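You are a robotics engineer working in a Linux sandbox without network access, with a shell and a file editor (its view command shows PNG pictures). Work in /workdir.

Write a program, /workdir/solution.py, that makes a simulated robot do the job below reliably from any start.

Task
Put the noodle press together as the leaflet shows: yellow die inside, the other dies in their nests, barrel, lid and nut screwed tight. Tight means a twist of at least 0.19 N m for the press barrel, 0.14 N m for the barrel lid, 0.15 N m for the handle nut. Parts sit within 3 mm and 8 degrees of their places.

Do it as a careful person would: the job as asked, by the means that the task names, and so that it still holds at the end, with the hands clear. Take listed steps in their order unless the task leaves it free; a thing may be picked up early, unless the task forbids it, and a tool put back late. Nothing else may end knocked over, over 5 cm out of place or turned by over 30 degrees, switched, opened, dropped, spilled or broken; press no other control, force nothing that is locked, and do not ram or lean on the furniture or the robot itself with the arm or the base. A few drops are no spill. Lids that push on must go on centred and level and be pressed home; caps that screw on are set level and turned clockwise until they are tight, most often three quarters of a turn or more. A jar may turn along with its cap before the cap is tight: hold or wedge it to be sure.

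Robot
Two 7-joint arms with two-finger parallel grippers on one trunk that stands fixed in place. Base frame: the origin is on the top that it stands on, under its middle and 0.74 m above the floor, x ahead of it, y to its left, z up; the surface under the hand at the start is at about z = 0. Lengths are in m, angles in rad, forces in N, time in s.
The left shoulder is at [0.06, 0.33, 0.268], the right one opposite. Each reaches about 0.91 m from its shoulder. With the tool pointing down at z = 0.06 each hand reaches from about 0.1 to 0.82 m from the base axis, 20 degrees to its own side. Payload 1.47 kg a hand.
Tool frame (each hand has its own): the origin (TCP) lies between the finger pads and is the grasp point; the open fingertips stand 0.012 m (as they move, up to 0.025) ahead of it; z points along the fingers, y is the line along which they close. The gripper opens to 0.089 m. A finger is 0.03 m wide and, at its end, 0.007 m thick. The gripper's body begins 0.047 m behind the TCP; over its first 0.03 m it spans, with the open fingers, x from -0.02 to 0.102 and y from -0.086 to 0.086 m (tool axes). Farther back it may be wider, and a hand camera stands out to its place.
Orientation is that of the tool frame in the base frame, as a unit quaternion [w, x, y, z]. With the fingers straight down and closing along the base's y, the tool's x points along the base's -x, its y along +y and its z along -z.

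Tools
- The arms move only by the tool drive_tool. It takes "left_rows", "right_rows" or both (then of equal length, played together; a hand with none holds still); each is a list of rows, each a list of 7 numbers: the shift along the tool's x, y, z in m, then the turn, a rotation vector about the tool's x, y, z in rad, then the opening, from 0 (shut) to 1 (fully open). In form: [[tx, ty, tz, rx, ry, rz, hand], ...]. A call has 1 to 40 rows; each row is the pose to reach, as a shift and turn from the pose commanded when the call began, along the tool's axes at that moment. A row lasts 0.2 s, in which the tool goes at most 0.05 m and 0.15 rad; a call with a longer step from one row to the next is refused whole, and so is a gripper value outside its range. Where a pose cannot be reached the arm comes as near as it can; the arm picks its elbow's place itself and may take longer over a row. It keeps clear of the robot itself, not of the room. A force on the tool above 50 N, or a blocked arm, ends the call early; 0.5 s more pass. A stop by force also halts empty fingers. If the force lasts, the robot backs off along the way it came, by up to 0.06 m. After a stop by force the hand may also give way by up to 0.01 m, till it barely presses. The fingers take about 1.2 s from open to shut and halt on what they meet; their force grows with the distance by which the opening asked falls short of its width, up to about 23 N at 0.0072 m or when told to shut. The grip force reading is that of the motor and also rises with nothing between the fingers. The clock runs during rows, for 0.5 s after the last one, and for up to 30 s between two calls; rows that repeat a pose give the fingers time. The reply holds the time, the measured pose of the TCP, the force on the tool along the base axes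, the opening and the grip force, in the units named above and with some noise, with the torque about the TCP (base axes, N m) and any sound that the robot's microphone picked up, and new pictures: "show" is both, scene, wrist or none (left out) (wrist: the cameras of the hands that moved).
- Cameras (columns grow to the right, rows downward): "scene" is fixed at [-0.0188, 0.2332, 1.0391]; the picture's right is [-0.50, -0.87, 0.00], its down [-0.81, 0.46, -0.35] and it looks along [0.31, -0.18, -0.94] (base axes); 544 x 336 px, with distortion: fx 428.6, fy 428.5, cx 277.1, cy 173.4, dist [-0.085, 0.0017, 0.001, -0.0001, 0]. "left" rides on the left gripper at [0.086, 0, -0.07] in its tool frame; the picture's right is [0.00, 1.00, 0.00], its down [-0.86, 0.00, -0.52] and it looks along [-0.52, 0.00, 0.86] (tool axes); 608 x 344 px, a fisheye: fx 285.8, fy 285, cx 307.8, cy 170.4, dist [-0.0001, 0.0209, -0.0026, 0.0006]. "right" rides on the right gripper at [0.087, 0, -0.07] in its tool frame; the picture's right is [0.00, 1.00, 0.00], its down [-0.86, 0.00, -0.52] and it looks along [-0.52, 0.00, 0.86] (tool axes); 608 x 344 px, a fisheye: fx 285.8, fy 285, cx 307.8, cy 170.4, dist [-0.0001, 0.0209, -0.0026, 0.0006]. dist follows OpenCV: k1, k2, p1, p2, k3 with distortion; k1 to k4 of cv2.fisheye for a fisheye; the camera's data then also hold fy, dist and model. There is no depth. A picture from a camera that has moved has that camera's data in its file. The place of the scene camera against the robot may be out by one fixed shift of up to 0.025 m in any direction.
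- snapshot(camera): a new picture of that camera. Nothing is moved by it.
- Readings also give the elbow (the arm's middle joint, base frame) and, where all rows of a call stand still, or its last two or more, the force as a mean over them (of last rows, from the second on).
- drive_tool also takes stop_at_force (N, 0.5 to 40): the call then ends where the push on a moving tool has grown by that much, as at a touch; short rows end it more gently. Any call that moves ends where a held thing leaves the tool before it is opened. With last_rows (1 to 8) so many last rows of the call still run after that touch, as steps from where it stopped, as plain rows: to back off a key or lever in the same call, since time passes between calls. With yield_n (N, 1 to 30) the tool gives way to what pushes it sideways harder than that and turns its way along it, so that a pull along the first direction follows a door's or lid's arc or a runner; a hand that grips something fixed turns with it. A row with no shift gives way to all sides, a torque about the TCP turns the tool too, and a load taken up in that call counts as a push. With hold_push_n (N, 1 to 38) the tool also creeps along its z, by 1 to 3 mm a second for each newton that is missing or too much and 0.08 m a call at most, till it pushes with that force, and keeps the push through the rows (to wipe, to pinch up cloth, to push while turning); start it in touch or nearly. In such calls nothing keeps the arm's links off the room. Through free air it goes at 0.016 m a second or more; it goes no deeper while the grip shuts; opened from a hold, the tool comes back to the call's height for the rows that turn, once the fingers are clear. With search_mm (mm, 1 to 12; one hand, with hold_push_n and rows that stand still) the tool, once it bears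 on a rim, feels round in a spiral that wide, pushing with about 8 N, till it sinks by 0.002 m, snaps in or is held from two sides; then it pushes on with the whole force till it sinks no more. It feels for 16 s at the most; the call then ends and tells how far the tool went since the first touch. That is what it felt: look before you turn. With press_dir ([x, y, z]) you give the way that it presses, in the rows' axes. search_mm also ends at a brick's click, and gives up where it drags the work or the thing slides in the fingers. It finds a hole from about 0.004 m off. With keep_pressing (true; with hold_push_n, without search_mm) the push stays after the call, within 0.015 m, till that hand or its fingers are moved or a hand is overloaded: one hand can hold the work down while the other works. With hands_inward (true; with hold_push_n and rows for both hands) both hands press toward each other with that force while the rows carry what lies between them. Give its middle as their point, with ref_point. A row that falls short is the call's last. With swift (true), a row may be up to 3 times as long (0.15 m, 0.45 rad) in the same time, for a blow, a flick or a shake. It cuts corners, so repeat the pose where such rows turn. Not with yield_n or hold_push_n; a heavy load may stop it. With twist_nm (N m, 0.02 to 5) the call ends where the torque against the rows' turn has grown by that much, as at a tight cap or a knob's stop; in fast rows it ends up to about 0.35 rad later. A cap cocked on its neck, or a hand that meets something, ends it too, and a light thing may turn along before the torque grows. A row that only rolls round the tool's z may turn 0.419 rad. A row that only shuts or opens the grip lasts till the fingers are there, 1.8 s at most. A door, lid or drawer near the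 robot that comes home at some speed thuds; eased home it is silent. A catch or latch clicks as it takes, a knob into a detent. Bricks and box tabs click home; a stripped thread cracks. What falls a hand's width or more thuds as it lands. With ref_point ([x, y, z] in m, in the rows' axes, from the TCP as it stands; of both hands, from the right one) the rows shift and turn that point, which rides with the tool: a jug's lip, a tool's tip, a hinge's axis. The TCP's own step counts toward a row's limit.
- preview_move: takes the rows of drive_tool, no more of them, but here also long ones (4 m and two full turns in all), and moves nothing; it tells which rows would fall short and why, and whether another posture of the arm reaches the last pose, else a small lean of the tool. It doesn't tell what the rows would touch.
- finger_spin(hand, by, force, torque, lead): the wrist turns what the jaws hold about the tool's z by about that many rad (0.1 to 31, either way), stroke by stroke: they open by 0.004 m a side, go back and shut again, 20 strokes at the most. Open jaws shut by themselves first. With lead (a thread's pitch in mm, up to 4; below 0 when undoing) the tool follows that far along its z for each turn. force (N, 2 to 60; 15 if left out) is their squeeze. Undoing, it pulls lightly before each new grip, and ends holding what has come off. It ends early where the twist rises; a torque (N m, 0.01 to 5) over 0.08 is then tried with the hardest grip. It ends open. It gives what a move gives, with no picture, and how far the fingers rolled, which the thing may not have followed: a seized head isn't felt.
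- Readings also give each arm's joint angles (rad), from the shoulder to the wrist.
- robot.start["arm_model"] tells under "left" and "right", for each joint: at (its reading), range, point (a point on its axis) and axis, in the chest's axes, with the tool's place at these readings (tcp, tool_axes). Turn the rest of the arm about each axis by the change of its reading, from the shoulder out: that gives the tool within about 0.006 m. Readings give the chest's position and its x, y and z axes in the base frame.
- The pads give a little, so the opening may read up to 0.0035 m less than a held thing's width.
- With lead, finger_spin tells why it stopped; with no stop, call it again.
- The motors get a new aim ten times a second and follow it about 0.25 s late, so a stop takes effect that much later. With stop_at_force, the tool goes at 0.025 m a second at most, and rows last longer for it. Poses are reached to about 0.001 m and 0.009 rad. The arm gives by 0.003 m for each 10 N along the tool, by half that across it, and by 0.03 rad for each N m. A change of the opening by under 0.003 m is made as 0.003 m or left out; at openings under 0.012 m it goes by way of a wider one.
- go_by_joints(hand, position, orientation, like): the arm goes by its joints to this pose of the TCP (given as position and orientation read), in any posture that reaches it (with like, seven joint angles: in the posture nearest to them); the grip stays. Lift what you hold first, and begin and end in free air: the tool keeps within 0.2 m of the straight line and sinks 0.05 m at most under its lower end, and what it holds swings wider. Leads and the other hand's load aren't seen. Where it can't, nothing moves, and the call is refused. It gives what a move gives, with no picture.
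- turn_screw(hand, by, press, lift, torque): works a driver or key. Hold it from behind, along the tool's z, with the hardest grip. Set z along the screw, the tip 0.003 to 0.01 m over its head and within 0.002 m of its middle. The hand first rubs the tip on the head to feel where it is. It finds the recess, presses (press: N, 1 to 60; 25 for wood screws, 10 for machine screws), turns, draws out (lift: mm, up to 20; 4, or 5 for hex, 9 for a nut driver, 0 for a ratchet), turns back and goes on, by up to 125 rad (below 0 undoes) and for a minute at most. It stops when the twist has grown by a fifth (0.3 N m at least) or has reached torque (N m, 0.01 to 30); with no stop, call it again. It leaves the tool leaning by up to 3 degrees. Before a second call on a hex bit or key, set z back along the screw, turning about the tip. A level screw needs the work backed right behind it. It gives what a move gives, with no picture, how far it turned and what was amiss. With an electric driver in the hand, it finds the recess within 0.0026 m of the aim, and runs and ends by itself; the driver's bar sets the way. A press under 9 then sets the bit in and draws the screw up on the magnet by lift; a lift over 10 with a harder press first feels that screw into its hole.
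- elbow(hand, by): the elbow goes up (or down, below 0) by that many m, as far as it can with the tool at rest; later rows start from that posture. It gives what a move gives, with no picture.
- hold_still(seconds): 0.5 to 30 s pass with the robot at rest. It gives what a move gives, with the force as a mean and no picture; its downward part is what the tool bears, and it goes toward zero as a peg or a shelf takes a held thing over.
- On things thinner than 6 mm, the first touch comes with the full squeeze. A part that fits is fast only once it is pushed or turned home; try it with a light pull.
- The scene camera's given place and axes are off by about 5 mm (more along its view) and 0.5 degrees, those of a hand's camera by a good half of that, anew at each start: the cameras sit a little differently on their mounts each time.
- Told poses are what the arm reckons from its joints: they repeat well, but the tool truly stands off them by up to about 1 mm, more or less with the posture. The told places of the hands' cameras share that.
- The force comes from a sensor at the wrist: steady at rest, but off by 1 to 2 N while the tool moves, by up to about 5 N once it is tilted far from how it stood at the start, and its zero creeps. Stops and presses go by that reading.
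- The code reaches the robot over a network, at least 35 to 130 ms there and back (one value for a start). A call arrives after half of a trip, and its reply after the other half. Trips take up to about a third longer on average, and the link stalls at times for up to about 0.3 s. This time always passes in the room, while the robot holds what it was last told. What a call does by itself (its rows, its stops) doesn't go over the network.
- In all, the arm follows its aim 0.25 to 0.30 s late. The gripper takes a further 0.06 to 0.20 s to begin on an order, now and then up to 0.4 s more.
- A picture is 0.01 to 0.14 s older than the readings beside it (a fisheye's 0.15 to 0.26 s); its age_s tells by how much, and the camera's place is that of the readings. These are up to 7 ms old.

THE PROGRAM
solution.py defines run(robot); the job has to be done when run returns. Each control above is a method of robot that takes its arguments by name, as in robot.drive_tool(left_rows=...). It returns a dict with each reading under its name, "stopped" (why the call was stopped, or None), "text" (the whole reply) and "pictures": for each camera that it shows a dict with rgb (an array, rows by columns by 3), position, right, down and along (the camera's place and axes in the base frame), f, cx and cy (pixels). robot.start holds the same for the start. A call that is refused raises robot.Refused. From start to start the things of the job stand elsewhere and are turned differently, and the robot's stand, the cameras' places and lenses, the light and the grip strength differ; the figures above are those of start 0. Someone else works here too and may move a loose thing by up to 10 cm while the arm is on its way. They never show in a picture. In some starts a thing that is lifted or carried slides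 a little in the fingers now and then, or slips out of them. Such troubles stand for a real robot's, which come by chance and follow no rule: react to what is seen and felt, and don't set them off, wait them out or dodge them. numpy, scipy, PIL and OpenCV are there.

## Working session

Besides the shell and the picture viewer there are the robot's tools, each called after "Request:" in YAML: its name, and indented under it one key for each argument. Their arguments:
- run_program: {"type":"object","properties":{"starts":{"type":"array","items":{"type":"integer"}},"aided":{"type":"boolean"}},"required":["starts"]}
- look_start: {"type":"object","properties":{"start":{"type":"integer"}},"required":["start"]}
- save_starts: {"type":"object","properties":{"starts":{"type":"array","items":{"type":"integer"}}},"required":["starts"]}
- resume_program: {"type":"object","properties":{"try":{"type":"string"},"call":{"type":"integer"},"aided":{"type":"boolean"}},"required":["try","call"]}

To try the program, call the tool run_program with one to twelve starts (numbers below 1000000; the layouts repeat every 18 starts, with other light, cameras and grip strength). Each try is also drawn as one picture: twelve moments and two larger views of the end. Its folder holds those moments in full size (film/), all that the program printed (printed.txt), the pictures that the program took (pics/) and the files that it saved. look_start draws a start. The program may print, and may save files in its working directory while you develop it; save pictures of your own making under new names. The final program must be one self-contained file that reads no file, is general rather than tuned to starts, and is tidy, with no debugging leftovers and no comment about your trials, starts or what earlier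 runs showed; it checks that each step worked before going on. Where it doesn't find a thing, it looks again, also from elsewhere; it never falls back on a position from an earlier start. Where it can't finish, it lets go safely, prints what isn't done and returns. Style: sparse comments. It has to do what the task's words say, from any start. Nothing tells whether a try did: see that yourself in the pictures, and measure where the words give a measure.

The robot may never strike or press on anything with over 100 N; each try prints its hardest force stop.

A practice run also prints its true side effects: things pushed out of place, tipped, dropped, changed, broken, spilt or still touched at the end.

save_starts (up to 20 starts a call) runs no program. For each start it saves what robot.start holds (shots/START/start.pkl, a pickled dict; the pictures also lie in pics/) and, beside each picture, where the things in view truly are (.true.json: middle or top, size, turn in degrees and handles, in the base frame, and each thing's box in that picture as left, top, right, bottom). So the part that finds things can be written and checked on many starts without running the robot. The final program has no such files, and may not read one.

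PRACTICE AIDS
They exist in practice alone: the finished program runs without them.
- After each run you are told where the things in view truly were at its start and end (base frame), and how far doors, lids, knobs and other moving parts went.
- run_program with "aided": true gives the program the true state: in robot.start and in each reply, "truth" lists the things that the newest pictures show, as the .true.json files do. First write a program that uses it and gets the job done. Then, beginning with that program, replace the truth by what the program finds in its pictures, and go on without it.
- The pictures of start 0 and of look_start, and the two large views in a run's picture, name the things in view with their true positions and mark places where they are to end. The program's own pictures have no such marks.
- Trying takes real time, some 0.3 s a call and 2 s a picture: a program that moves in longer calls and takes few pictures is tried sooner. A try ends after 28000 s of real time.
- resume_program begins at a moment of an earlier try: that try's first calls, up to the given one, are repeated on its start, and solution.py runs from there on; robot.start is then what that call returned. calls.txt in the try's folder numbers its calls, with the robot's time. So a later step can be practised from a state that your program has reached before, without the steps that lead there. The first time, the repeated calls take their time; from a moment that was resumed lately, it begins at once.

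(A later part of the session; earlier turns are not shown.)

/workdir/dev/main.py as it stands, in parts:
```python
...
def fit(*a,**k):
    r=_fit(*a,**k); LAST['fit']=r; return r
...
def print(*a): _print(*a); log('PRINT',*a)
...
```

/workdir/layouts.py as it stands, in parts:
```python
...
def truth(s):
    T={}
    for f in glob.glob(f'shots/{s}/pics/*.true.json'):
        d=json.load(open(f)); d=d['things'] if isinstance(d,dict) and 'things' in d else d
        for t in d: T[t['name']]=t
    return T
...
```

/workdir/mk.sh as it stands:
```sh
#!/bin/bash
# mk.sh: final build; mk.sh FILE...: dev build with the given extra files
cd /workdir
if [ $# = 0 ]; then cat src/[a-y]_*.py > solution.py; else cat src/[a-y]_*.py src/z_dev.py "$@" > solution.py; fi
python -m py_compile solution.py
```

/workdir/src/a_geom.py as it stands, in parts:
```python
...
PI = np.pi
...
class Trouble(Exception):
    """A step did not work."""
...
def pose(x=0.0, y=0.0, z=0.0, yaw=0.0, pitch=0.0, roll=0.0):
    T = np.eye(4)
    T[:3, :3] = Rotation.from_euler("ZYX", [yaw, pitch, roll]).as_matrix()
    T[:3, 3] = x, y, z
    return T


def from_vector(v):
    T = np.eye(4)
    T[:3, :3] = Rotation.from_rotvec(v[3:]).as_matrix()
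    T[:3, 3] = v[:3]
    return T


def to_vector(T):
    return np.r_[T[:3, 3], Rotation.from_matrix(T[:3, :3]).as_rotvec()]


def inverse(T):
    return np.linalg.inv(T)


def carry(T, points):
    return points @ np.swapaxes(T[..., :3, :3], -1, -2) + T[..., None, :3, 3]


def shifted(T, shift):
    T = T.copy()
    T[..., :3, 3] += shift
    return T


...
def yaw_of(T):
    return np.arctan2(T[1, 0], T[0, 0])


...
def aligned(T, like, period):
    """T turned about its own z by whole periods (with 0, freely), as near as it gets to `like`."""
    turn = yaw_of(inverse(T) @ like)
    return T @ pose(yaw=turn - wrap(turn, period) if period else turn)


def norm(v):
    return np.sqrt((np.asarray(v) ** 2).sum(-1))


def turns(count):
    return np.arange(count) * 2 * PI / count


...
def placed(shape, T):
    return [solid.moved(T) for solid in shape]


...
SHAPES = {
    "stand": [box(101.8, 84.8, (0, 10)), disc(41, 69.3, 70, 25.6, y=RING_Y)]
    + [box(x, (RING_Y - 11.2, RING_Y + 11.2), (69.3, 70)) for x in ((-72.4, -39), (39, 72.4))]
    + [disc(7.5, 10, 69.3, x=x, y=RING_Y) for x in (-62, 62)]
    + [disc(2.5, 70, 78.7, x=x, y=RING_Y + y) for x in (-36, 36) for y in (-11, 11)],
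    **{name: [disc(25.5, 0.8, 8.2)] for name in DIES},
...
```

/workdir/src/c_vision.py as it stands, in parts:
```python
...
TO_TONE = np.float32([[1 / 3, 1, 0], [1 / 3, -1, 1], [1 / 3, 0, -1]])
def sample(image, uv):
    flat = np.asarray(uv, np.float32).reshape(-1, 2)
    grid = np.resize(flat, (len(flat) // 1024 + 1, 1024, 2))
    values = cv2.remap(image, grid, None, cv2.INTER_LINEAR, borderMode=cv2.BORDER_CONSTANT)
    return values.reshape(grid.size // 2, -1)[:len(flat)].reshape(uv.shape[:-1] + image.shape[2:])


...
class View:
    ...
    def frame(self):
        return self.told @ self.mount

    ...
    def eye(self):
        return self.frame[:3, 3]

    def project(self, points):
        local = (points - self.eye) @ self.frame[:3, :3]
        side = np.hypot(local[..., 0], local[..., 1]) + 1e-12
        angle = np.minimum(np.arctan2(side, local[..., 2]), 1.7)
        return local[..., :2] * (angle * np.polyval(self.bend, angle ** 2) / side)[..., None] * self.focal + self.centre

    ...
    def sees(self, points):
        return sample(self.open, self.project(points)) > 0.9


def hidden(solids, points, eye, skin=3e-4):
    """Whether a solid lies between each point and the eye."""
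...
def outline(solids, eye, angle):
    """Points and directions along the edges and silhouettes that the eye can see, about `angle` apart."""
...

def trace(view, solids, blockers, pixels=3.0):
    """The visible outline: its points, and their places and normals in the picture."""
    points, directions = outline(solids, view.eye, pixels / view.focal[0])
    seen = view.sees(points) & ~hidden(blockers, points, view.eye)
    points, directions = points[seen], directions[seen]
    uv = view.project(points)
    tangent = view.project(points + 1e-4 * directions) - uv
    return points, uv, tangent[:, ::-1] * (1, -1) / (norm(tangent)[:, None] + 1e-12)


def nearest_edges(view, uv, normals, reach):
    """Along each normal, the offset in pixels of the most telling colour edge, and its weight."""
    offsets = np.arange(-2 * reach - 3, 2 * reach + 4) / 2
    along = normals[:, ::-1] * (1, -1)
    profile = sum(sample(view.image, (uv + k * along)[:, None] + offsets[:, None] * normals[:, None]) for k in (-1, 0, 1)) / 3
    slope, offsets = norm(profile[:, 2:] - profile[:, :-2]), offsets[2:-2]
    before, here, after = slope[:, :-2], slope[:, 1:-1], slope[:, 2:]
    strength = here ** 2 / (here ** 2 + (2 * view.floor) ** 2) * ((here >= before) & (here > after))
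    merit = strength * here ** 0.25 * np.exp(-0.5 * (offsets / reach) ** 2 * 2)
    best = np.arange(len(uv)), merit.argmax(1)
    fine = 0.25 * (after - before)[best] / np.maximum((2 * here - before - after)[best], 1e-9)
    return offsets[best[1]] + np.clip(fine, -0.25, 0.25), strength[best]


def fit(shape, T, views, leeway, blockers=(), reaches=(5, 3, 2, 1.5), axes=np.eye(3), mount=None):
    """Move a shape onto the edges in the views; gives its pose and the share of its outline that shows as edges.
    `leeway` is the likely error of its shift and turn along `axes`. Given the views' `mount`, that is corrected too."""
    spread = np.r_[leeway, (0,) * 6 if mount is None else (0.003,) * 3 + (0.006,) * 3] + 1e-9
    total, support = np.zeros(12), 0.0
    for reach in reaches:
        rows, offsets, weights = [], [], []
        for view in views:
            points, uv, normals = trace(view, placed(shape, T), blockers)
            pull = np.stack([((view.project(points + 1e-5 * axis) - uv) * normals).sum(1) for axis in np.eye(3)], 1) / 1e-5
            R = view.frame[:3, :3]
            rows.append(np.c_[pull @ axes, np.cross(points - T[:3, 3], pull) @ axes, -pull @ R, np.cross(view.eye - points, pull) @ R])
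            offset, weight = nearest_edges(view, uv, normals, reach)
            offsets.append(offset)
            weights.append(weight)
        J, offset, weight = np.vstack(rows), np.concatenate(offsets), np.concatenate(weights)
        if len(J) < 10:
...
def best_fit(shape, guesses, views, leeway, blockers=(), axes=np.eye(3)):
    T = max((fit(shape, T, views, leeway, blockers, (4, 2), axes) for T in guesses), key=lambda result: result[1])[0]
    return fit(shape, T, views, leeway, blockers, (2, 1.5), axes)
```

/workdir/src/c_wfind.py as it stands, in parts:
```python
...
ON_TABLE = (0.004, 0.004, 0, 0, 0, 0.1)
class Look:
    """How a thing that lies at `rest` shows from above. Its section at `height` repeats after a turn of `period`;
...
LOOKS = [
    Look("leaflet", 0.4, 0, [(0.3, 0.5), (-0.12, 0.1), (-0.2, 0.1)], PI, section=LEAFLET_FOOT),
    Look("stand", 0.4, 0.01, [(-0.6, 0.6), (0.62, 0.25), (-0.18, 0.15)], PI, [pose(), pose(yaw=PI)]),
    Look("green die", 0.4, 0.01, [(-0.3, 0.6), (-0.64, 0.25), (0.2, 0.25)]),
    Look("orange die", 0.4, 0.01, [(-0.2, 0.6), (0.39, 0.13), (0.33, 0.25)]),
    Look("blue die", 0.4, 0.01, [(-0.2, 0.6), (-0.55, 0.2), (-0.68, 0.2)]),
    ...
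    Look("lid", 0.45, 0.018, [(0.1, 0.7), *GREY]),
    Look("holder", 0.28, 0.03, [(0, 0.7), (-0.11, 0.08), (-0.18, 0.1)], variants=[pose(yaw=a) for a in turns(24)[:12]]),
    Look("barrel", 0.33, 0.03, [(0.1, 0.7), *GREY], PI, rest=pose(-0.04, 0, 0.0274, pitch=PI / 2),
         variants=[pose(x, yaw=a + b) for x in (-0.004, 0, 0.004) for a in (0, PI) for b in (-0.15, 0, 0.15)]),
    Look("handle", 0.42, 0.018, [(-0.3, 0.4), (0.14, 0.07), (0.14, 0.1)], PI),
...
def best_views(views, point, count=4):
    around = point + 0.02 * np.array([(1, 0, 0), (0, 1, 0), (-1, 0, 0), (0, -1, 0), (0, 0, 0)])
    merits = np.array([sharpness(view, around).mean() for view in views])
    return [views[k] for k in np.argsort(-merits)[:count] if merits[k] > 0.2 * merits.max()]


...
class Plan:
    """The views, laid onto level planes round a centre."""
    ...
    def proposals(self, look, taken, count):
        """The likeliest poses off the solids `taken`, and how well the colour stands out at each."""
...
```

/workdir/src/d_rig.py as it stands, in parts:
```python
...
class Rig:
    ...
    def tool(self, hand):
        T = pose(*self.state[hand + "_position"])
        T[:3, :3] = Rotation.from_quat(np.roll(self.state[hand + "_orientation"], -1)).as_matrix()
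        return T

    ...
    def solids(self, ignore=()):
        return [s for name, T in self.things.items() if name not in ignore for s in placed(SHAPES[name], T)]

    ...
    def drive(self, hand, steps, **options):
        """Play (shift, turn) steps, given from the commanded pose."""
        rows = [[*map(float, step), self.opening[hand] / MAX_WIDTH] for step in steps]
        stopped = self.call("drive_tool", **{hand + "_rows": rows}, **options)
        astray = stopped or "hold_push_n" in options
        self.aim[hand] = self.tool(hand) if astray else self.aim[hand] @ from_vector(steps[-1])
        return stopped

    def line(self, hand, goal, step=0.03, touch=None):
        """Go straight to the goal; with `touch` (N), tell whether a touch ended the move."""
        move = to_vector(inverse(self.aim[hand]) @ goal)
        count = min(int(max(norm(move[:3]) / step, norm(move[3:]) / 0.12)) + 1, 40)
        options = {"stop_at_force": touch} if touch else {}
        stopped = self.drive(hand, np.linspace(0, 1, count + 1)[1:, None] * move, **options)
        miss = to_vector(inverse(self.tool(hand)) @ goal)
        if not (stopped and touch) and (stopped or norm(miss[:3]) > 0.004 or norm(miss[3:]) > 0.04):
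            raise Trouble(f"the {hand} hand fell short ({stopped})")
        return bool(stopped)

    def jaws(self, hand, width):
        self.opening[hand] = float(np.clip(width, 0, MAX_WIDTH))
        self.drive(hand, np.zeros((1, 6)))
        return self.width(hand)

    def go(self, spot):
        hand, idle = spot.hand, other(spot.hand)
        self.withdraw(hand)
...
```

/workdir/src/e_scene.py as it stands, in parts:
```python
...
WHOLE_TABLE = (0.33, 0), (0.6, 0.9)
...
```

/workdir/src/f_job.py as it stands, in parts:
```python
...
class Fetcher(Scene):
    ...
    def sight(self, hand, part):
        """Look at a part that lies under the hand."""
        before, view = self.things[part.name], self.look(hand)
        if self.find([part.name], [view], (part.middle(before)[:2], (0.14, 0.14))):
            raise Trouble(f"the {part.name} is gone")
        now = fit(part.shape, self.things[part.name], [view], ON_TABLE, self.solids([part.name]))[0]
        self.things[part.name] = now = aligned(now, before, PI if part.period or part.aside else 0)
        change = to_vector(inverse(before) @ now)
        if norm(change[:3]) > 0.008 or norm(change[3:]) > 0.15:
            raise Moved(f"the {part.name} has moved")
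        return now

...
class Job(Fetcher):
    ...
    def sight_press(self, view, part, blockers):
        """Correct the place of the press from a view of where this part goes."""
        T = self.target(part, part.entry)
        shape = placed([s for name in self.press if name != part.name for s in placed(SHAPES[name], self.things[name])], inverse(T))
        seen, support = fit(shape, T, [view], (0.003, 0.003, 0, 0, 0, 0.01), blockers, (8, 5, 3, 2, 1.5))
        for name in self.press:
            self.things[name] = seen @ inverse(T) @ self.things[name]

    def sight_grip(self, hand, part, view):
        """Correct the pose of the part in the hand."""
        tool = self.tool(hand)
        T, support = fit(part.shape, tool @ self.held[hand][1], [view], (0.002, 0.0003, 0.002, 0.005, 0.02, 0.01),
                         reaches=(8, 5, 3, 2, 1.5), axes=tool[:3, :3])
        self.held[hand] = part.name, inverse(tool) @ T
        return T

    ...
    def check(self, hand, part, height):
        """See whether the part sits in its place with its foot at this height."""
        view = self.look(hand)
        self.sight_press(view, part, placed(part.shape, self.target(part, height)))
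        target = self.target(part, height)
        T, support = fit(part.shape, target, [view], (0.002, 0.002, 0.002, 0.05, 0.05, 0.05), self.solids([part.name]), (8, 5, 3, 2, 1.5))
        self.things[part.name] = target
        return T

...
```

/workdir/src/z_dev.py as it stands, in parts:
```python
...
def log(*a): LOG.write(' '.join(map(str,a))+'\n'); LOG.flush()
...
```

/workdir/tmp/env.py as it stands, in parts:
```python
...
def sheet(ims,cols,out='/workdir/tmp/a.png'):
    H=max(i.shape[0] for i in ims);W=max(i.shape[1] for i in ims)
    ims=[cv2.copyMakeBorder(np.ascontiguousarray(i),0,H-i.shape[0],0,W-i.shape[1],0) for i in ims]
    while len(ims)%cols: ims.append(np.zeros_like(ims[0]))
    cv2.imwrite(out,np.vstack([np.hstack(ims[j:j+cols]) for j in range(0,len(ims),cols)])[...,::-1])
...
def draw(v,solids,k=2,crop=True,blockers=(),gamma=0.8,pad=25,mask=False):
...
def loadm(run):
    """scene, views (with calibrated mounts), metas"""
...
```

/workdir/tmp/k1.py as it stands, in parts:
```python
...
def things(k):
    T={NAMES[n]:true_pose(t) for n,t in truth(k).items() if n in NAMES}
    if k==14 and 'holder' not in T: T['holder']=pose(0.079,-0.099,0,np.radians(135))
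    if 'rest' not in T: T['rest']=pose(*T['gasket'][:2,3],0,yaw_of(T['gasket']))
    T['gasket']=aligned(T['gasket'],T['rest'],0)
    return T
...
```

View /workdir/tmp/a.png

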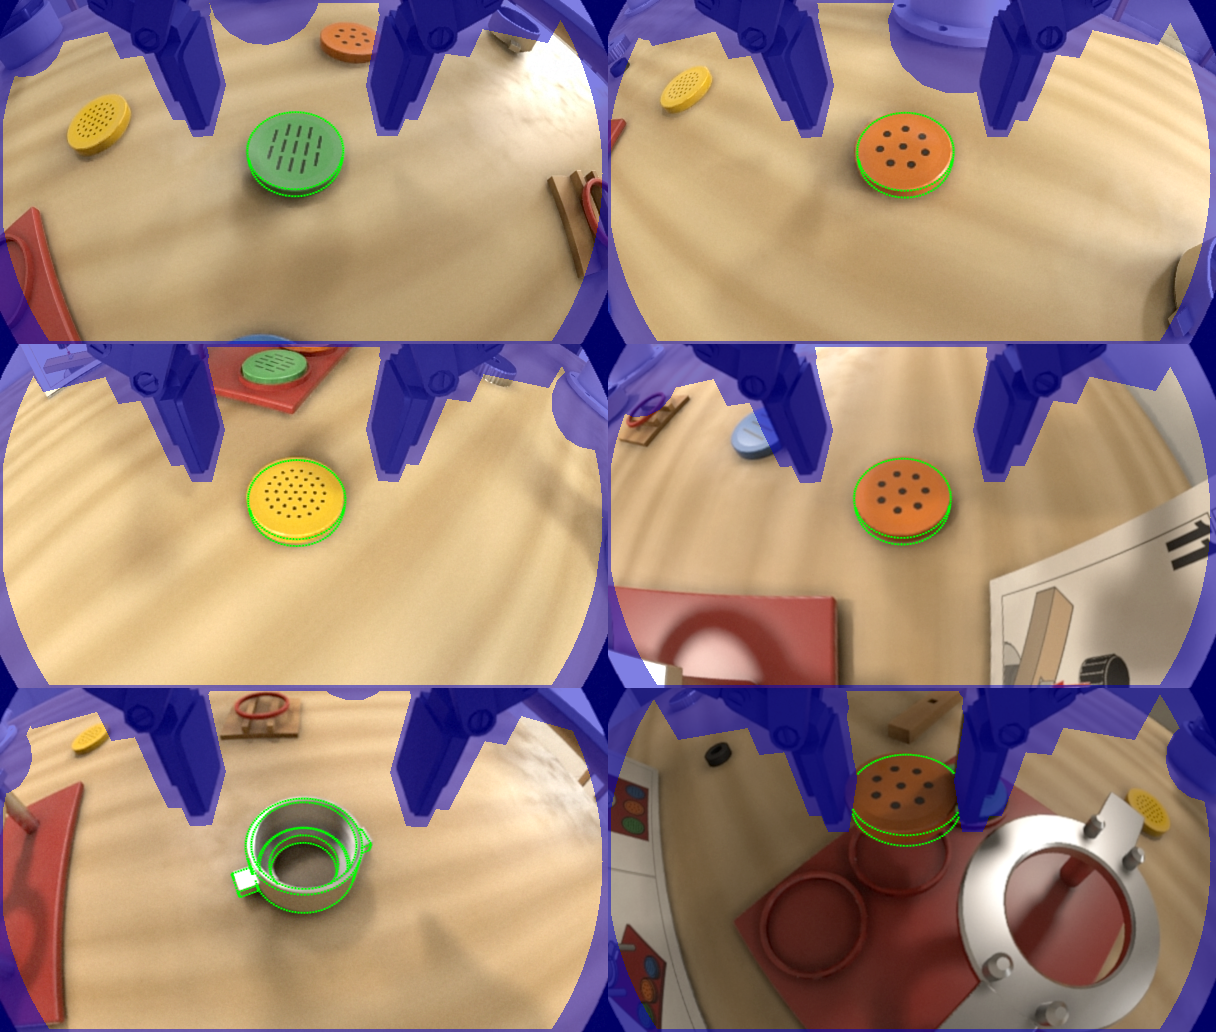

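```bash
cd /workdir && cat > tmp/v2.py <<'EOF'
exec(open('/workdir/tmp/env.py').read())
r,V,M=loadm('026_start1')
G=V[-1].truth
P=Plan(V,*WHOLE_TABLE)
look=LOOKS[1]
for T,c in P.proposals(look,[],4):
    vs=best_views(V,T[:3,3]+(0,0,.01))
    T2,s=best_fit(look.shape,[T@v for v in look.variants],vs,ON_TABLE)
    print(T[:2,3],np.degrees(yaw_of(T)),c,T2[:2,3],np.degrees(yaw_of(T2)),s)
print(G['stand'][:2,3],np.degrees(yaw_of(G['stand'])))
vs=best_views(V,G['stand'][:3,3])
print(fit(SHAPES['stand'],G['stand'],vs,ON_TABLE)[1])
for v in vs:
    p=carry(G['stand'],np.array([[0.08,0,0.01],[-0.08,0,0.01],[0.03,-0.07,0.01]])); print(np.log((sample(v.image,v.project(p))+0.1)/1.1)@TO_TONE)
sheet([draw(v,[placed(SHAPES['stand'],G['stand'])],k=1,crop=False) for v in vs],2)
EOF
python tmp/v2.py; grep -B6 "left its way" runs/026_start13/log.txt | cut -c1-200;  grep -B5 "fell short" runs/026_start13/log.txt runs/026_start11/log.txt -h | cut -c1-200
```

```text
[ 0.375 -0.225] -97.4413023599103 0.510806679725647 [ 0.373 -0.222] 81.6716399829987 0.28838299956432945
[ 0.45  -0.233] -92.90915082671586 0.21235162019729614 [ 0.452 -0.234] -91.26485353782735 0.12881002421641544
[ 0.635 -0.398] -4.532153667628567 0.058569345623254776 [ 0.635 -0.397] 176.86045028679263 0.24211603045386415
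[ 0.388 -0.108] -92.90915082671586 0.14429332315921783 [ 0.388 -0.108] 87.53267437736292 0.10534839848837355
[ 0.375 -0.225] 82.0
0.2578176937341131
[[-0.677  0.603 -0.154]
 [-0.964  0.635 -0.089]
 [-0.915  0.69  -0.111]]
[[-2.398  0.     0.   ]
 [-0.997  0.64  -0.091]
 [-0.762  0.707 -0.109]]
[[-0.639  0.712 -0.173]
 [-0.977  0.694 -0.092]
 [-0.876  0.749 -0.075]]
[[-0.682  0.582 -0.15 ]
 [-0.947  0.639 -0.08 ]
 [-0.931  0.72  -0.093]]
CHECK holder err=[-0.2, 0.2] z=64.0/64 tilt=0.3/0 yaw=-72/108 s=0.52 off [-0.2, -0.4, 0.0, 0.0, -0.3, -0.8] true=[0.445, 0.042, 0.079] z=[0.064, 0.094] yaw=108.0 tilt=0
===== yellow die call 162 cpu 32
PICK yellow die right 0.3 lean 0
#163 drive r t=350.8 p=[0.1284, -0.6225, 0.3799] F=[0.0, 0.0, -0.6] w=0.0712 g=0.0 q7=0.021 Tz=0.01   
#164 go_by l t=353.2 p=[0.5432, 0.3391, 0.24] F=[0.1, -0.4, 0.1] w=0.0672 g=0.2 q7=-0.744 Tz=0.0 dq=0.294   
#165 go_by l t=355.1 p=[0.431, 0.6299, 0.2875] F=[0.3, -0.7, 0.2] w=0.0672 g=0.0 q7=-0.487 Tz=0.01 dq=0.588   
PRINT the left arm left its way (None)
#214 drive r t=575.7 p=[0.4459, 0.0381, 0.1171] F=[-1.5, -2.6, 8.4] w=0.0504 g=27.4 q7=1.466 Tz=0.04 {'hold_push_n': 6, 'search_mm': 4}  ['the right tool went since the first touch: [-0.0023, 0.0001, 
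#215 drive r t=576.9 p=[0.4468, 0.0384, 0.1172] F=[-0.8, 0.4, 0.5] w=0.0504 g=27.1 q7=1.501 Tz=0.0 {'stop_at_force': 4} stopped in row 3 (right hand): FORCE now lies on the row's line, as far along as
#216 drive r t=594.1 p=[0.4448, 0.0378, 0.1175] F=[6.4, -0.2, 7.1] w=0.0504 g=27.3 q7=1.492 Tz=0.09 {'hold_push_n': 6, 'search_mm': 4}  ['the right tool went since the first touch: [-0.0022, -0.0005, 
PRINT the yellow die does not go in
#217 drive r t=595.4 p=[0.4395, 0.0438, 0.1744] F=[-0.3, 0.5, -0.8] w=0.0504 g=27.7 q7=1.494 Tz=0.0   
PRINT the right hand fell short (None)
--
#204 drive r t=522.9 p=[0.3981, -0.0635, 0.1042] F=[-0.1, 1.4, 0.4] w=0.058 g=25.6 q7=1.281 Tz=0.04 {'hold_push_n': 6, 'search_mm': 4} stopped in row 2 (right hand): it sank and bears again, or is hel
#205 drive r t=524.2 p=[0.3988, -0.0622, 0.1042] F=[-0.6, 0.3, 0.4] w=0.058 g=26.4 q7=1.321 Tz=-0.02 {'stop_at_force': 4} stopped in row 3 (right hand): FORCE now lies on the row's line, as far along 
#206 drive r t=541.4 p=[0.4001, -0.0664, 0.0993] F=[-5.4, 2.9, 6.1] w=0.058 g=25.8 q7=1.161 Tz=-0.03 {'hold_push_n': 6, 'search_mm': 4}  ['the right tool went since the first touch: [0.0012, -0.0044, 
PRINT the holder does not go in
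#207 drive r t=542.9 p=[0.3995, -0.0658, 0.1902] F=[0.0, 0.7, -1.2] w=0.058 g=25.7 q7=1.168 Tz=-0.03   
PRINT the right hand fell short (None)
--
#219 drive r t=626.9 p=[0.4, -0.07, 0.1027] F=[1.5, 2.5, 4.6] w=0.058 g=25.2 q7=-1.782 Tz=0.1 {'hold_push_n': 6, 'search_mm': 4}  ['the right tool went since the first touch: [-0.0013, -0.0009, 0.0002
#220 drive r t=627.9 p=[0.3995, -0.07, 0.1032] F=[0.5, 2.7, 0.4] w=0.058 g=25.2 q7=-1.784 Tz=-0.02 {'stop_at_force': 4} stopped in row 2 (right hand): FORCE now lies on the row's line, as far along as
#221 drive r t=645.2 p=[0.4015, -0.0695, 0.1022] F=[-3.5, -3.5, 11.1] w=0.058 g=26.1 q7=-1.747 Tz=0.11 {'hold_push_n': 6, 'search_mm': 4}  ['the right tool went since the first touch: [0.0019, 0.0007,
PRINT the holder does not go in
#222 drive r t=646.7 p=[0.3977, -0.0652, 0.1882] F=[-0.2, 1.2, -0.3] w=0.058 g=26.0 q7=-1.756 Tz=-0.04   
PRINT the right hand fell short (None)
```

View /workdir/tmp/a.png

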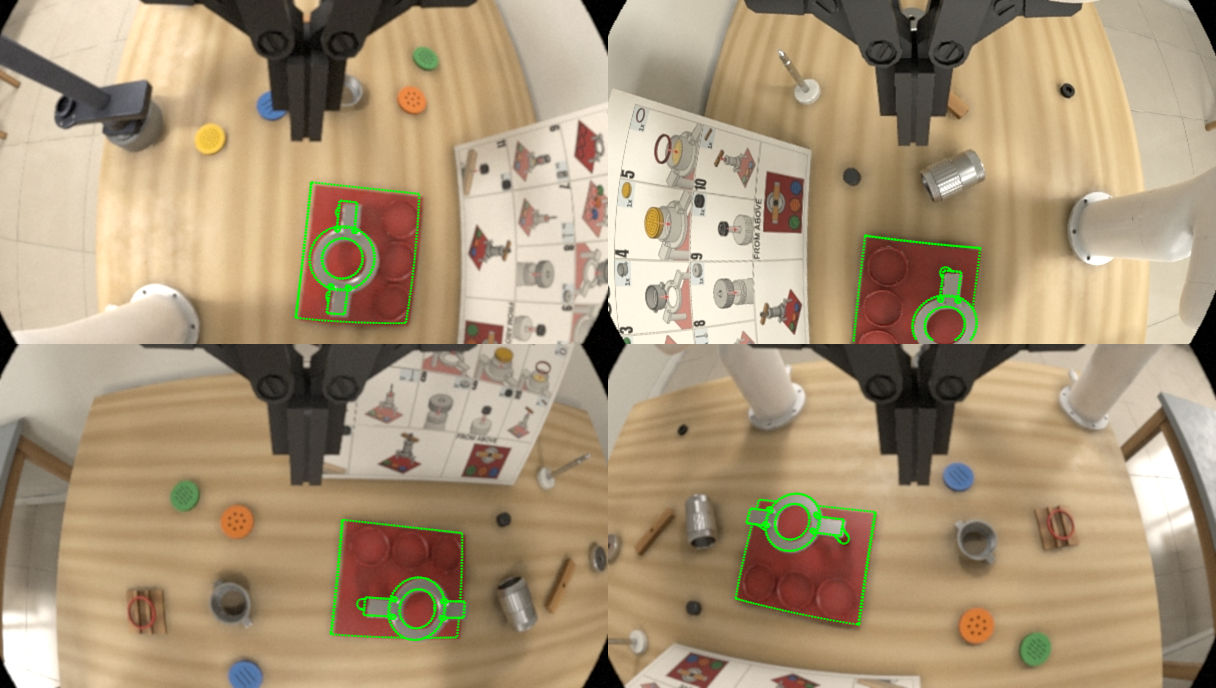

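```bash
cd /workdir && python - <<'EOF'
p='src/c_vision.py'; s=open(p).read()
a=s.index('def trace(view')
new='''def trace(view, solids, blockers, pixels=3.0):
    """The visible outline: its points, and their places and normals in the picture."""
    points, directions = outline(solids, view.eye, pixels / view.focal[0])
    seen = view.sees(points) & ~hidden(blockers, points, view.eye)
    points, directions = points[seen], directions[seen]
    uv = view.project(points)
    tangent = view.project(points + 1e-4 * directions) - uv
    return points, uv, tangent[:, ::-1] * (1, -1) / (norm(tangent)[:, None] + 1e-12)


def levers(view, shape, T, blockers, axes):
    """Places and normals of the outline, and how far it moves along them with a step of the shape or of the camera."""
    points, uv, normals = trace(view, placed(shape, T), blockers)
    pull = np.stack([((view.project(points + 1e-5 * axis) - uv) * normals).sum(1) for axis in np.eye(3)], 1) / 1e-5
    R = view.frame[:3, :3]
    return uv, normals, np.c_[pull @ axes, np.cross(points - T[:3, 3], pull) @ axes, -pull @ R, np.cross(view.eye - points, pull) @ R]


def stepped(T, step, axes):
    return shifted(from_vector(np.r_[0, 0, 0, axes @ step[3:6]]) @ shifted(T, -T[:3, 3]), T[:3, 3] + axes @ step[:3])


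def edges_along(view, uv, normals, reach):
    """At every half pixel along each normal: the offset, the slope of the colour, and up to 1 where an edge lies."""
    offsets = np.arange(-2 * reach - 3, 2 * reach + 4) / 2
    along = normals[:, ::-1] * (1, -1)
    profile = sum(sample(view.image, (uv + k * along)[:, None] + offsets[:, None] * normals[:, None]) for k in (-1, 0, 1)) / 3
    slope = norm(profile[:, 2:] - profile[:, :-2])
    before, here, after = slope[:, :-2], slope[:, 1:-1], slope[:, 2:]
    fine = np.clip(0.25 * (after - before) / np.maximum(2 * here - before - after, 1e-9), -0.25, 0.25)
    return offsets[2:-2] + fine, here, here ** 2 / (here ** 2 + (2 * view.floor) ** 2) * ((here >= before) & (here > after))


def fit(shape, T, views, leeway, blockers=(), axes=np.eye(3), reaches=(3, 2, 1.5), mount=None):
    """Move a shape onto the edges near it in the views; gives its pose and the share of its outline that shows as edges.
    `leeway` is the likely error of its shift and turn along `axes`. Given the views' `mount`, that is corrected too."""
    spread = np.r_[leeway, (0,) * 6 if mount is None else (0.003,) * 3 + (0.006,) * 3] + 1e-9
    total, support = np.zeros(12), 0.0
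    for reach in reaches:
        rows = []
        for view in views:
            uv, normals, J = levers(view, shape, T, blockers, axes)
            offsets, slope, edges = edges_along(view, uv, normals, reach)
            best = np.arange(len(uv)), (edges * slope ** 0.25 * np.exp(-(offsets / reach) ** 2)).argmax(1)
            rows.append((J, offsets[best], edges[best]))
        J, offset, weight = map(np.concatenate, zip(*rows))
        if len(J) < 10:
            return T, 0.0
        step = np.zeros(12)
        for scale in np.linspace(0.7, 0.3, 5) * reach:
            trust = weight / (1 + ((offset - J @ step) / scale) ** 2) ** 2 / 4
            step = np.linalg.solve((J.T * trust) @ J + np.diag(spread ** -2.0), J.T @ (trust * offset) - total / spread ** 2)
        support = np.mean(weight * np.exp(-0.5 * (offset - J @ step) ** 2 / 0.8 ** 2))
        total += step
        T = stepped(T, step, axes)
        if mount is not None:
            mount[:] = mount @ from_vector(step[6:])
    return T, support


SCATTER = np.random.default_rng(0).normal(size=(3000, 6)) * np.linspace(0.2, 1.4, 3000)[:, None]


def hunt(shape, T, views, leeway, blockers, axes, count):
    """The `count` poses, among many within the leeway, that put most of the outline onto edges."""
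    steps, hits, moves = SCATTER * leeway, [], []
    for view in views:
        uv, normals, J = levers(view, shape, T, blockers, axes)
        if len(uv):
            edges = cv2.GaussianBlur(np.float32(edges_along(view, uv, normals, 30)[2]), (0, 1), 2)
            moves.append(np.float32(J[:, :6] @ steps.T))
            hits.append(np.take_along_axis(edges, np.clip(2 * moves[-1] + 61.5, 0, 122).astype(int), 1))
    if not hits:
        return [T]
    merit, moves, poses = np.vstack(hits).mean(0), np.vstack(moves)[::5], []
    for _ in range(count):
        best = merit.argmax()
        poses.append(stepped(T, steps[best], axes))
        merit[np.mean((moves - moves[:, best, None]) ** 2, 0) < 4] = 0
    return poses


def best_fit(shape, guesses, views, leeway, blockers=(), axes=np.eye(3)):
    """Like fit, from the best of the poses round the guesses."""
    starts = [start for T in guesses for start in hunt(shape, T, views, leeway, blockers, axes, 1 + 3 // len(guesses))]
    T = max((fit(shape, T, views, leeway, blockers, axes, (3, 2)) for T in starts), key=lambda result: result[1])[0]
    return fit(shape, T, views, leeway, blockers, axes, (2, 1.5))
'''
open(p,'w').write(s[:a]+new)
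p='src/c_wfind.py'; s=open(p).read()
s=s.replace('Look("stand", 0.4,','Look("stand", 0.27,')
s=s.replace('''rest=pose(-0.04, 0, 0.0274, pitch=PI / 2),
         variants=[pose(x, yaw=a + b) for x in (-0.004, 0, 0.004) for a in (0, PI) for b in (-0.15, 0, 0.15)]),''','''[pose(), pose(yaw=PI)], pose(-0.04, 0, 0.0274, pitch=PI / 2)),''')
s=s.replace('for a in turns(24)[:12]]','for a in turns(16)[:8]]')
open(p,'w').write(s)
EOF
cat > tmp/e1.py <<'EOF'
exec(open('/workdir/tmp/env.py').read())
rng=np.random.default_rng(1)
def vec(A,B): return np.r_[1000*(B[:3,3]-A[:3,3]),np.degrees(Rotation.from_matrix(B[:3,:3]@A[:3,:3].T).as_rotvec())]
for run in sys.argv[1:]:
    r,V,M=loadm(run)
    for m in M:
        if not m['meta'].startswith('sight '): continue
        name=m['meta'][6:]; v=[v for v in V if v.n==m['n']+1]
        if not v: continue
        v=v[0]; G=v.truth[name]; E=[];S=[]; t=time.time()
        bl=[s for n,T in m['things'].items() if n!=name for s in placed(SHAPES[n],T)]
        for k in range(6):
            T0=stepped(G,np.r_[rng.normal(size=2)*0.003,0,0,0,rng.normal()*0.1*(name in('holder','handle','barrel'))],np.eye(3))
            T,s=best_fit(SHAPES[name],[T0],[v],ON_TABLE,bl); E.append(vec(G,T)[[0,1,5]]); S.append(s)
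        E=np.array(E); print(run[-7:],name,f'z={v.tool[2,3]:.2f}',np.median(E,0).round(1),np.ptp(E,axis=0).round(1),f'{min(S):.2f} {max(S):.2f} {(time.time()-t)/6:.2f}s')
EOF
OMP_NUM_THREADS=1 python tmp/e1.py 026_start13 026_start11
```

```text
start13 green die z=0.18 [ 1.  -0.7 -5.5] [ 0.   0.2 16.5] 0.65 0.65 0.04s
start13 green die z=0.06 [ 0.7  0.1 -0.3] [ 0.   0.  12.5] 0.66 0.67 0.04s
start13 orange die z=0.18 [ 0.6 -0.4 -0.3] [ 0.   0.  10.6] 0.69 0.70 0.03s
start13 orange die z=0.06 [ 0.4 -1.   0.3] [0.  0.  8.5] 0.75 0.76 0.05s
start13 blue die z=0.18 [0.3 0.4 3. ] [0.  0.  7.3] 0.74 0.77 0.03s
start13 blue die z=0.06 [-0.6  0.5 -2.9] [ 0.   0.1 12.3] 0.68 0.69 0.04s
start13 holder z=0.19 [-0.5  1.2 -0.4] [0.  0.  0.2] 0.55 0.55 0.10s
start13 holder z=0.08 [-0.3  1.3  0.6] [0.  0.  2.1] 0.49 0.49 0.13s
start13 yellow die z=0.18 [ 1.3 -0.4 -1.5] [ 0.   0.  14.5] 0.75 0.76 0.04s
start13 yellow die z=0.06 [ 1.5 -0.4  0.4] [ 0.   0.  15.2] 0.75 0.75 0.04s
start11 green die z=0.18 [ 0.9  0.6 -3. ] [ 0.   0.1 14.4] 0.72 0.73 0.04s
start11 green die z=0.06 [1.  1.1 3.8] [ 0.   0.  21.1] 0.79 0.80 0.05s
start11 orange die z=0.18 [0.3 1.4 1.2] [ 0.   0.  19.6] 0.83 0.83 0.04s
start11 orange die z=0.06 [-0.1  1.4 -2.1] [ 0.   0.  20.6] 0.80 0.81 0.04s
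start11 blue die z=0.18 [-0.6  0.3  0.2] [0.  0.  9.5] 0.74 0.75 0.04s
start11 blue die z=0.06 [-0.3 -0.3 -2.4] [ 0.   0.  11.7] 0.65 0.65 0.05s
start11 holder z=0.19 [-0.4  0.9 -0.3] [0. 0. 0.] 0.52 0.52 0.09s
start11 holder z=0.08 [-0.4  0.7 -0.5] [0.  0.  0.1] 0.46 0.46 0.12s
start11 holder z=0.19 [-0.6  2.  -0.2] [0. 0. 0.] 0.52 0.52 0.09s
start11 holder z=0.08 [-0.4  1.  -0.2] [0. 0. 0.] 0.49 0.49 0.11s
start11 holder z=0.19 [-0.3  1.7  1.2] [0. 0. 3.] 0.53 0.54 0.08s
start11 holder z=0.08 [0.1 0.9 0.9] [0. 0. 0.] 0.51 0.52 0.11s
```

```bash
cd /workdir && python - <<'EOF'
p='src/f_job.py'; s=open(p).read()
s=s.replace('''        now = fit(part.shape, self.things[part.name], [view], ON_TABLE, self.solids([part.name]))[0]
        self.things[part.name] = now = aligned(now, before, PI if part.period or part.aside else 0)
''','''        self.things[part.name] = now = aligned(self.things[part.name], before, PI if part.period or part.aside else 0)
''')
s=s.replace('''fit(shape, T, [view], (0.003, 0.003, 0, 0, 0, 0.01), blockers, (8, 5, 3, 2, 1.5))''','''best_fit(shape, [T], [view], (0.002, 0.002, 0, 0, 0, 0.01), blockers)''')
s=s.replace('''        T, support = fit(part.shape, tool @ self.held[hand][1], [view], (0.002, 0.0003, 0.002, 0.005, 0.02, 0.01),
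                         reaches=(8, 5, 3, 2, 1.5), axes=tool[:3, :3])''','''        T, support = best_fit(part.shape, [tool @ self.held[hand][1]], [view], (0.002, 0.0003, 0.002, 0.005, 0.03, 0.03), axes=tool[:3, :3])''')
s=s.replace('''fit(part.shape, target, [view], (0.002, 0.002, 0.002, 0.05, 0.05, 0.05), self.solids([part.name]), (8, 5, 3, 2, 1.5))''','''best_fit(part.shape, [target], [view], (0.0015, 0.0015, 0.002, 0.04, 0.04, 0.04), self.solids([part.name]))''')
open(p,'w').write(s)
p='src/d_rig.py'; s=open(p).read()
old=s[s.index('        move = to_vector(inverse(self.aim[hand]) @ goal)\n'):s.index('    def jaws(')]
new='''        options = {"stop_at_force": touch} if touch else {}
        for allowed in (1, 2):
            move = to_vector(inverse(self.aim[hand]) @ goal)
            count = min(int(max(norm(move[:3]) / step, norm(move[3:]) / 0.12)) + 1, 40)
            stopped = self.drive(hand, np.linspace(0, 1, count + 1)[1:, None] * move, **options)
            if stopped and not touch:
                break
            miss = to_vector(inverse(self.tool(hand)) @ goal)
            if stopped or norm(miss[:3]) < 0.002 * allowed and norm(miss[3:]) < 0.02 * allowed:
                return bool(stopped)
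            self.aim[hand] = self.tool(hand)
        raise Trouble(f"the {hand} hand fell short ({stopped})")

'''
s=s.replace(old,new)
open(p,'w').write(s)
p='src/z_dev.py'; s=open(p).read()
s=s.replace('''                snd=''','''                if 'like' in kw and np.abs(np.array(kw['like'])-r[h+'_joint angles']).max()>0.2: dq+=f" like={np.round(kw['like'],2).tolist()} got={np.round(r[h+'_joint angles'],2).tolist()}"
                snd=''')
open(p,'w').write(s)
EOF
grep -n "reaches" src/e_scene.py src/f_job.py; ./mk.sh dev/main.py; (OMP_NUM_THREADS=1 python tmp/t20.py 2>&1 | tail -30 | cut -c1-250)
```

```text
src/e_scene.py:86:                    reaches=(8, 5, 3, 2, 1.5), mount=self.mounts[hand])
Traceback (most recent call last):
  File "/workdir/tmp/t20.py", line 11, in <module>
    for run in RUNS[int(sys.argv[1])::2]:
                        ~~~~~~~~^^^
IndexError: list index out of range
```

Request:
run_program:
  starts: [13,1,11]
  aided: true

```text
start 13: the program ran to its end; ended at 1804 s after 631 calls; force stops 0; side effects: none; picture: runs/027_start13/film.png
truly, at the start (base frame, m): press stand middle [0.41, 0.03, 0.04], turned -71.0 degrees; thin noodle die middle [0.243, 0.147, 0.005], turned 163.0 degrees; flat noodle die middle [0.322, 0.266, 0.005], turned 147.0 degrees; thick noodle die middle [0.236, 0.349, 0.005], turned 43.0 degrees; wide noodle die middle [0.426, 0.21, 0.005], turned 107.0 degrees; die holder middle [0.257, 0.552, 0.015], turned 130.0 degrees; barrel gasket middle [0.448, 0.438, 0.017], turned -113.0 degrees; press plunger middle [0.559, -0.301, 0.066], turned 123.0 degrees; buffer ring middle [0.245, -0.046, 0.006], turned 55.0 degrees; press handle middle [0.437, -0.397, 0.008], turned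 -97.0 degrees; press barrel middle [0.464, -0.149, 0.028], turned 14.0 degrees; barrel lid middle [0.221, -0.142, 0.009], turned -41.0 degrees; handle nut middle [0.244, -0.234, 0.009], turned -81.0 degrees; leaflet middle [0.658, 0.039, 0.133], turned -91.0 degrees; wooden rest middle [0.448, 0.438, 0.007], turned -113.0 degrees
truly, at the end (base frame, m): press stand middle [0.41, 0.03, 0.04], turned -71.0 degrees; flat noodle die middle [0.343, 0.074, 0.015], turned -173.0 degrees; thick noodle die middle [0.364, 0.014, 0.015], turned 13.0 degrees; wide noodle die middle [0.385, -0.047, 0.015], turned -98.0 degrees; die holder middle [0.444, 0.043, 0.079], turned 111.0 degrees; buffer ring middle [0.444, 0.043, 0.177], turned 166.0 degrees; press handle middle [0.445, 0.042, 0.195], turned -71.0 degrees; press barrel middle [0.444, 0.043, 0.126], turned -30.0 degrees; barrel lid middle [0.444, 0.043, 0.162], turned 155.0 degrees; handle nut middle [0.445, 0.042, 0.217], turned 25.0 degrees
the left arm left its way (None)
the yellow die does not go in
the yellow die does not go in
the yellow die does not go in
the barrel has moved
the barrel has moved
the barrel has moved
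the barrel has moved
the barrel has moved
the barrel has moved
the barrel has moved
no hand gets at the barrel
the barrel has moved
the right arm left its way (None)
the right arm left its way (None)
the right arm left its way (None)

start 1: the program ran to its end; ended at 1438 s after 595 calls; force stops 0; side effects: none; picture: runs/027_start1/film.png
truly, at the start (base frame, m): press stand middle [0.375, -0.225, 0.04], turned 82.0 degrees; thin noodle die middle [0.142, -0.035, 0.005], turned -112.0 degrees; flat noodle die middle [0.521, 0.118, 0.005], turned 45.0 degrees; thick noodle die middle [0.476, 0.028, 0.005], turned -89.0 degrees; wide noodle die middle [0.242, 0.018, 0.005], turned -143.0 degrees; die holder middle [0.354, 0.033, 0.015], turned -142.0 degrees; barrel gasket middle [0.332, 0.181, 0.017], turned -85.0 degrees; press plunger middle [0.551, -0.579, 0.066], turned -91.0 degrees; buffer ring middle [0.085, -0.582, 0.006], turned 120.0 degrees; press handle middle [0.332, -0.57, 0.008], turned -45.0 degrees; press barrel middle [0.319, -0.423, 0.028], turned -157.0 degrees; barrel lid middle [0.369, -0.722, 0.009], turned -109.0 degrees; handle nut middle [0.467, -0.429, 0.009], turned -30.0 degrees; leaflet middle [0.636, -0.266, 0.133], turned -91.0 degrees; wooden rest middle [0.332, 0.181, 0.007], turned -85.0 degrees
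truly, at the end (base frame, m): press stand middle [0.375, -0.225, 0.04], turned 82.0 degrees; thin noodle die middle [0.213, -0.202, 0.013], turned -11.0 degrees; flat noodle die middle [0.414, -0.295, 0.015], turned -89.0 degrees; thick noodle die middle [0.423, -0.232, 0.015], turned -124.0 degrees; wide noodle die middle [0.432, -0.168, 0.015], turned -60.0 degrees; die holder middle [0.212, -0.202, 0.015], turned -95.0 degrees; press plunger middle [0.338, -0.221, 0.076], turned -130.0 degrees; buffer ring middle [0.338, -0.221, 0.094], turned -140.0 degrees; press handle middle [0.337, -0.219, 0.139], turned 80.0 degrees; press barrel middle [0.212, -0.202, 0.07], turned -11.0 degrees; barrel lid middle [0.337, -0.221, 0.079], turned -155.0 degrees; handle nut middle [0.333, -0.215, 0.155], turned 92.0 degrees
the holder has moved
the holder does not go in
the holder does not go in
the holder does not go in
the yellow die is gone
the yellow die is gone
the yellow die slipped out
the barrel has moved
the barrel has moved
the right arm left its way (None)
the lid slipped out
the nut has moved

start 11: the program ran to its end; ended at 758 s after 298 calls; force stops 0; side effects: none; picture: runs/027_start11/film.png
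truly, at the start (base frame, m): press stand middle [0.401, -0.102, 0.04], turned 4.0 degrees; thin noodle die middle [0.205, -0.043, 0.005], turned 44.0 degrees; flat noodle die middle [0.495, 0.198, 0.005], turned -103.0 degrees; thick noodle die middle [0.526, 0.045, 0.005], turned -101.0 degrees; wide noodle die middle [0.425, 0.106, 0.005], turned -32.0 degrees; die holder middle [0.131, 0.199, 0.015], turned -79.0 degrees; barrel gasket middle [0.259, 0.156, 0.017], turned -106.0 degrees; press plunger middle [0.267, -0.588, 0.066], turned -155.0 degrees; buffer ring middle [0.465, -0.364, 0.006], turned 104.0 degrees; press handle middle [0.269, -0.263, 0.008], turned 16.0 degrees; press barrel middle [0.358, -0.418, 0.028], turned -165.0 degrees; barrel lid middle [0.475, -0.621, 0.009], turned 105.0 degrees; handle nut middle [0.291, -0.494, 0.009], turned -80.0 degrees; leaflet middle [0.648, -0.219, 0.133], turned -94.0 degrees; wooden rest middle [0.259, 0.156, 0.007], turned -106.0 degrees
truly, at the end (base frame, m): press stand middle [0.401, -0.102, 0.04], turned 4.0 degrees; thin noodle die middle [0.398, -0.064, 0.077], turned 64.0 degrees; flat noodle die middle [0.34, -0.155, 0.015], turned -57.0 degrees; thick noodle die middle [0.404, -0.151, 0.015], turned 39.0 degrees; wide noodle die middle [0.468, -0.147, 0.015], turned -76.0 degrees; die holder middle [0.398, -0.065, 0.079], turned -175.0 degrees; barrel gasket middle [0.398, -0.065, 0.084], turned 5.0 degrees; press plunger middle [0.267, -0.588, 0.066], turned -155.0 degrees; buffer ring middle [0.465, -0.364, 0.006], turned 104.0 degrees; press handle middle [0.269, -0.263, 0.008], turned 16.0 degrees; press barrel middle [0.398, -0.065, 0.134], turned -63.0 degrees; barrel lid middle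 [0.475, -0.621, 0.009], turned 105.0 degrees; handle nut middle [0.291, -0.494, 0.009], turned -80.0 degrees; carbon cartridge middle [0.35, 1.005, 0.048], turned -90.0 degrees; sediment cartridge middle [0.35, 1.075, 0.048], turned -90.0 degrees
the blue die does not go in
the left arm left its way (None)
the barrel has moved
the barrel has moved
not done: the left arm left its way (None)
```

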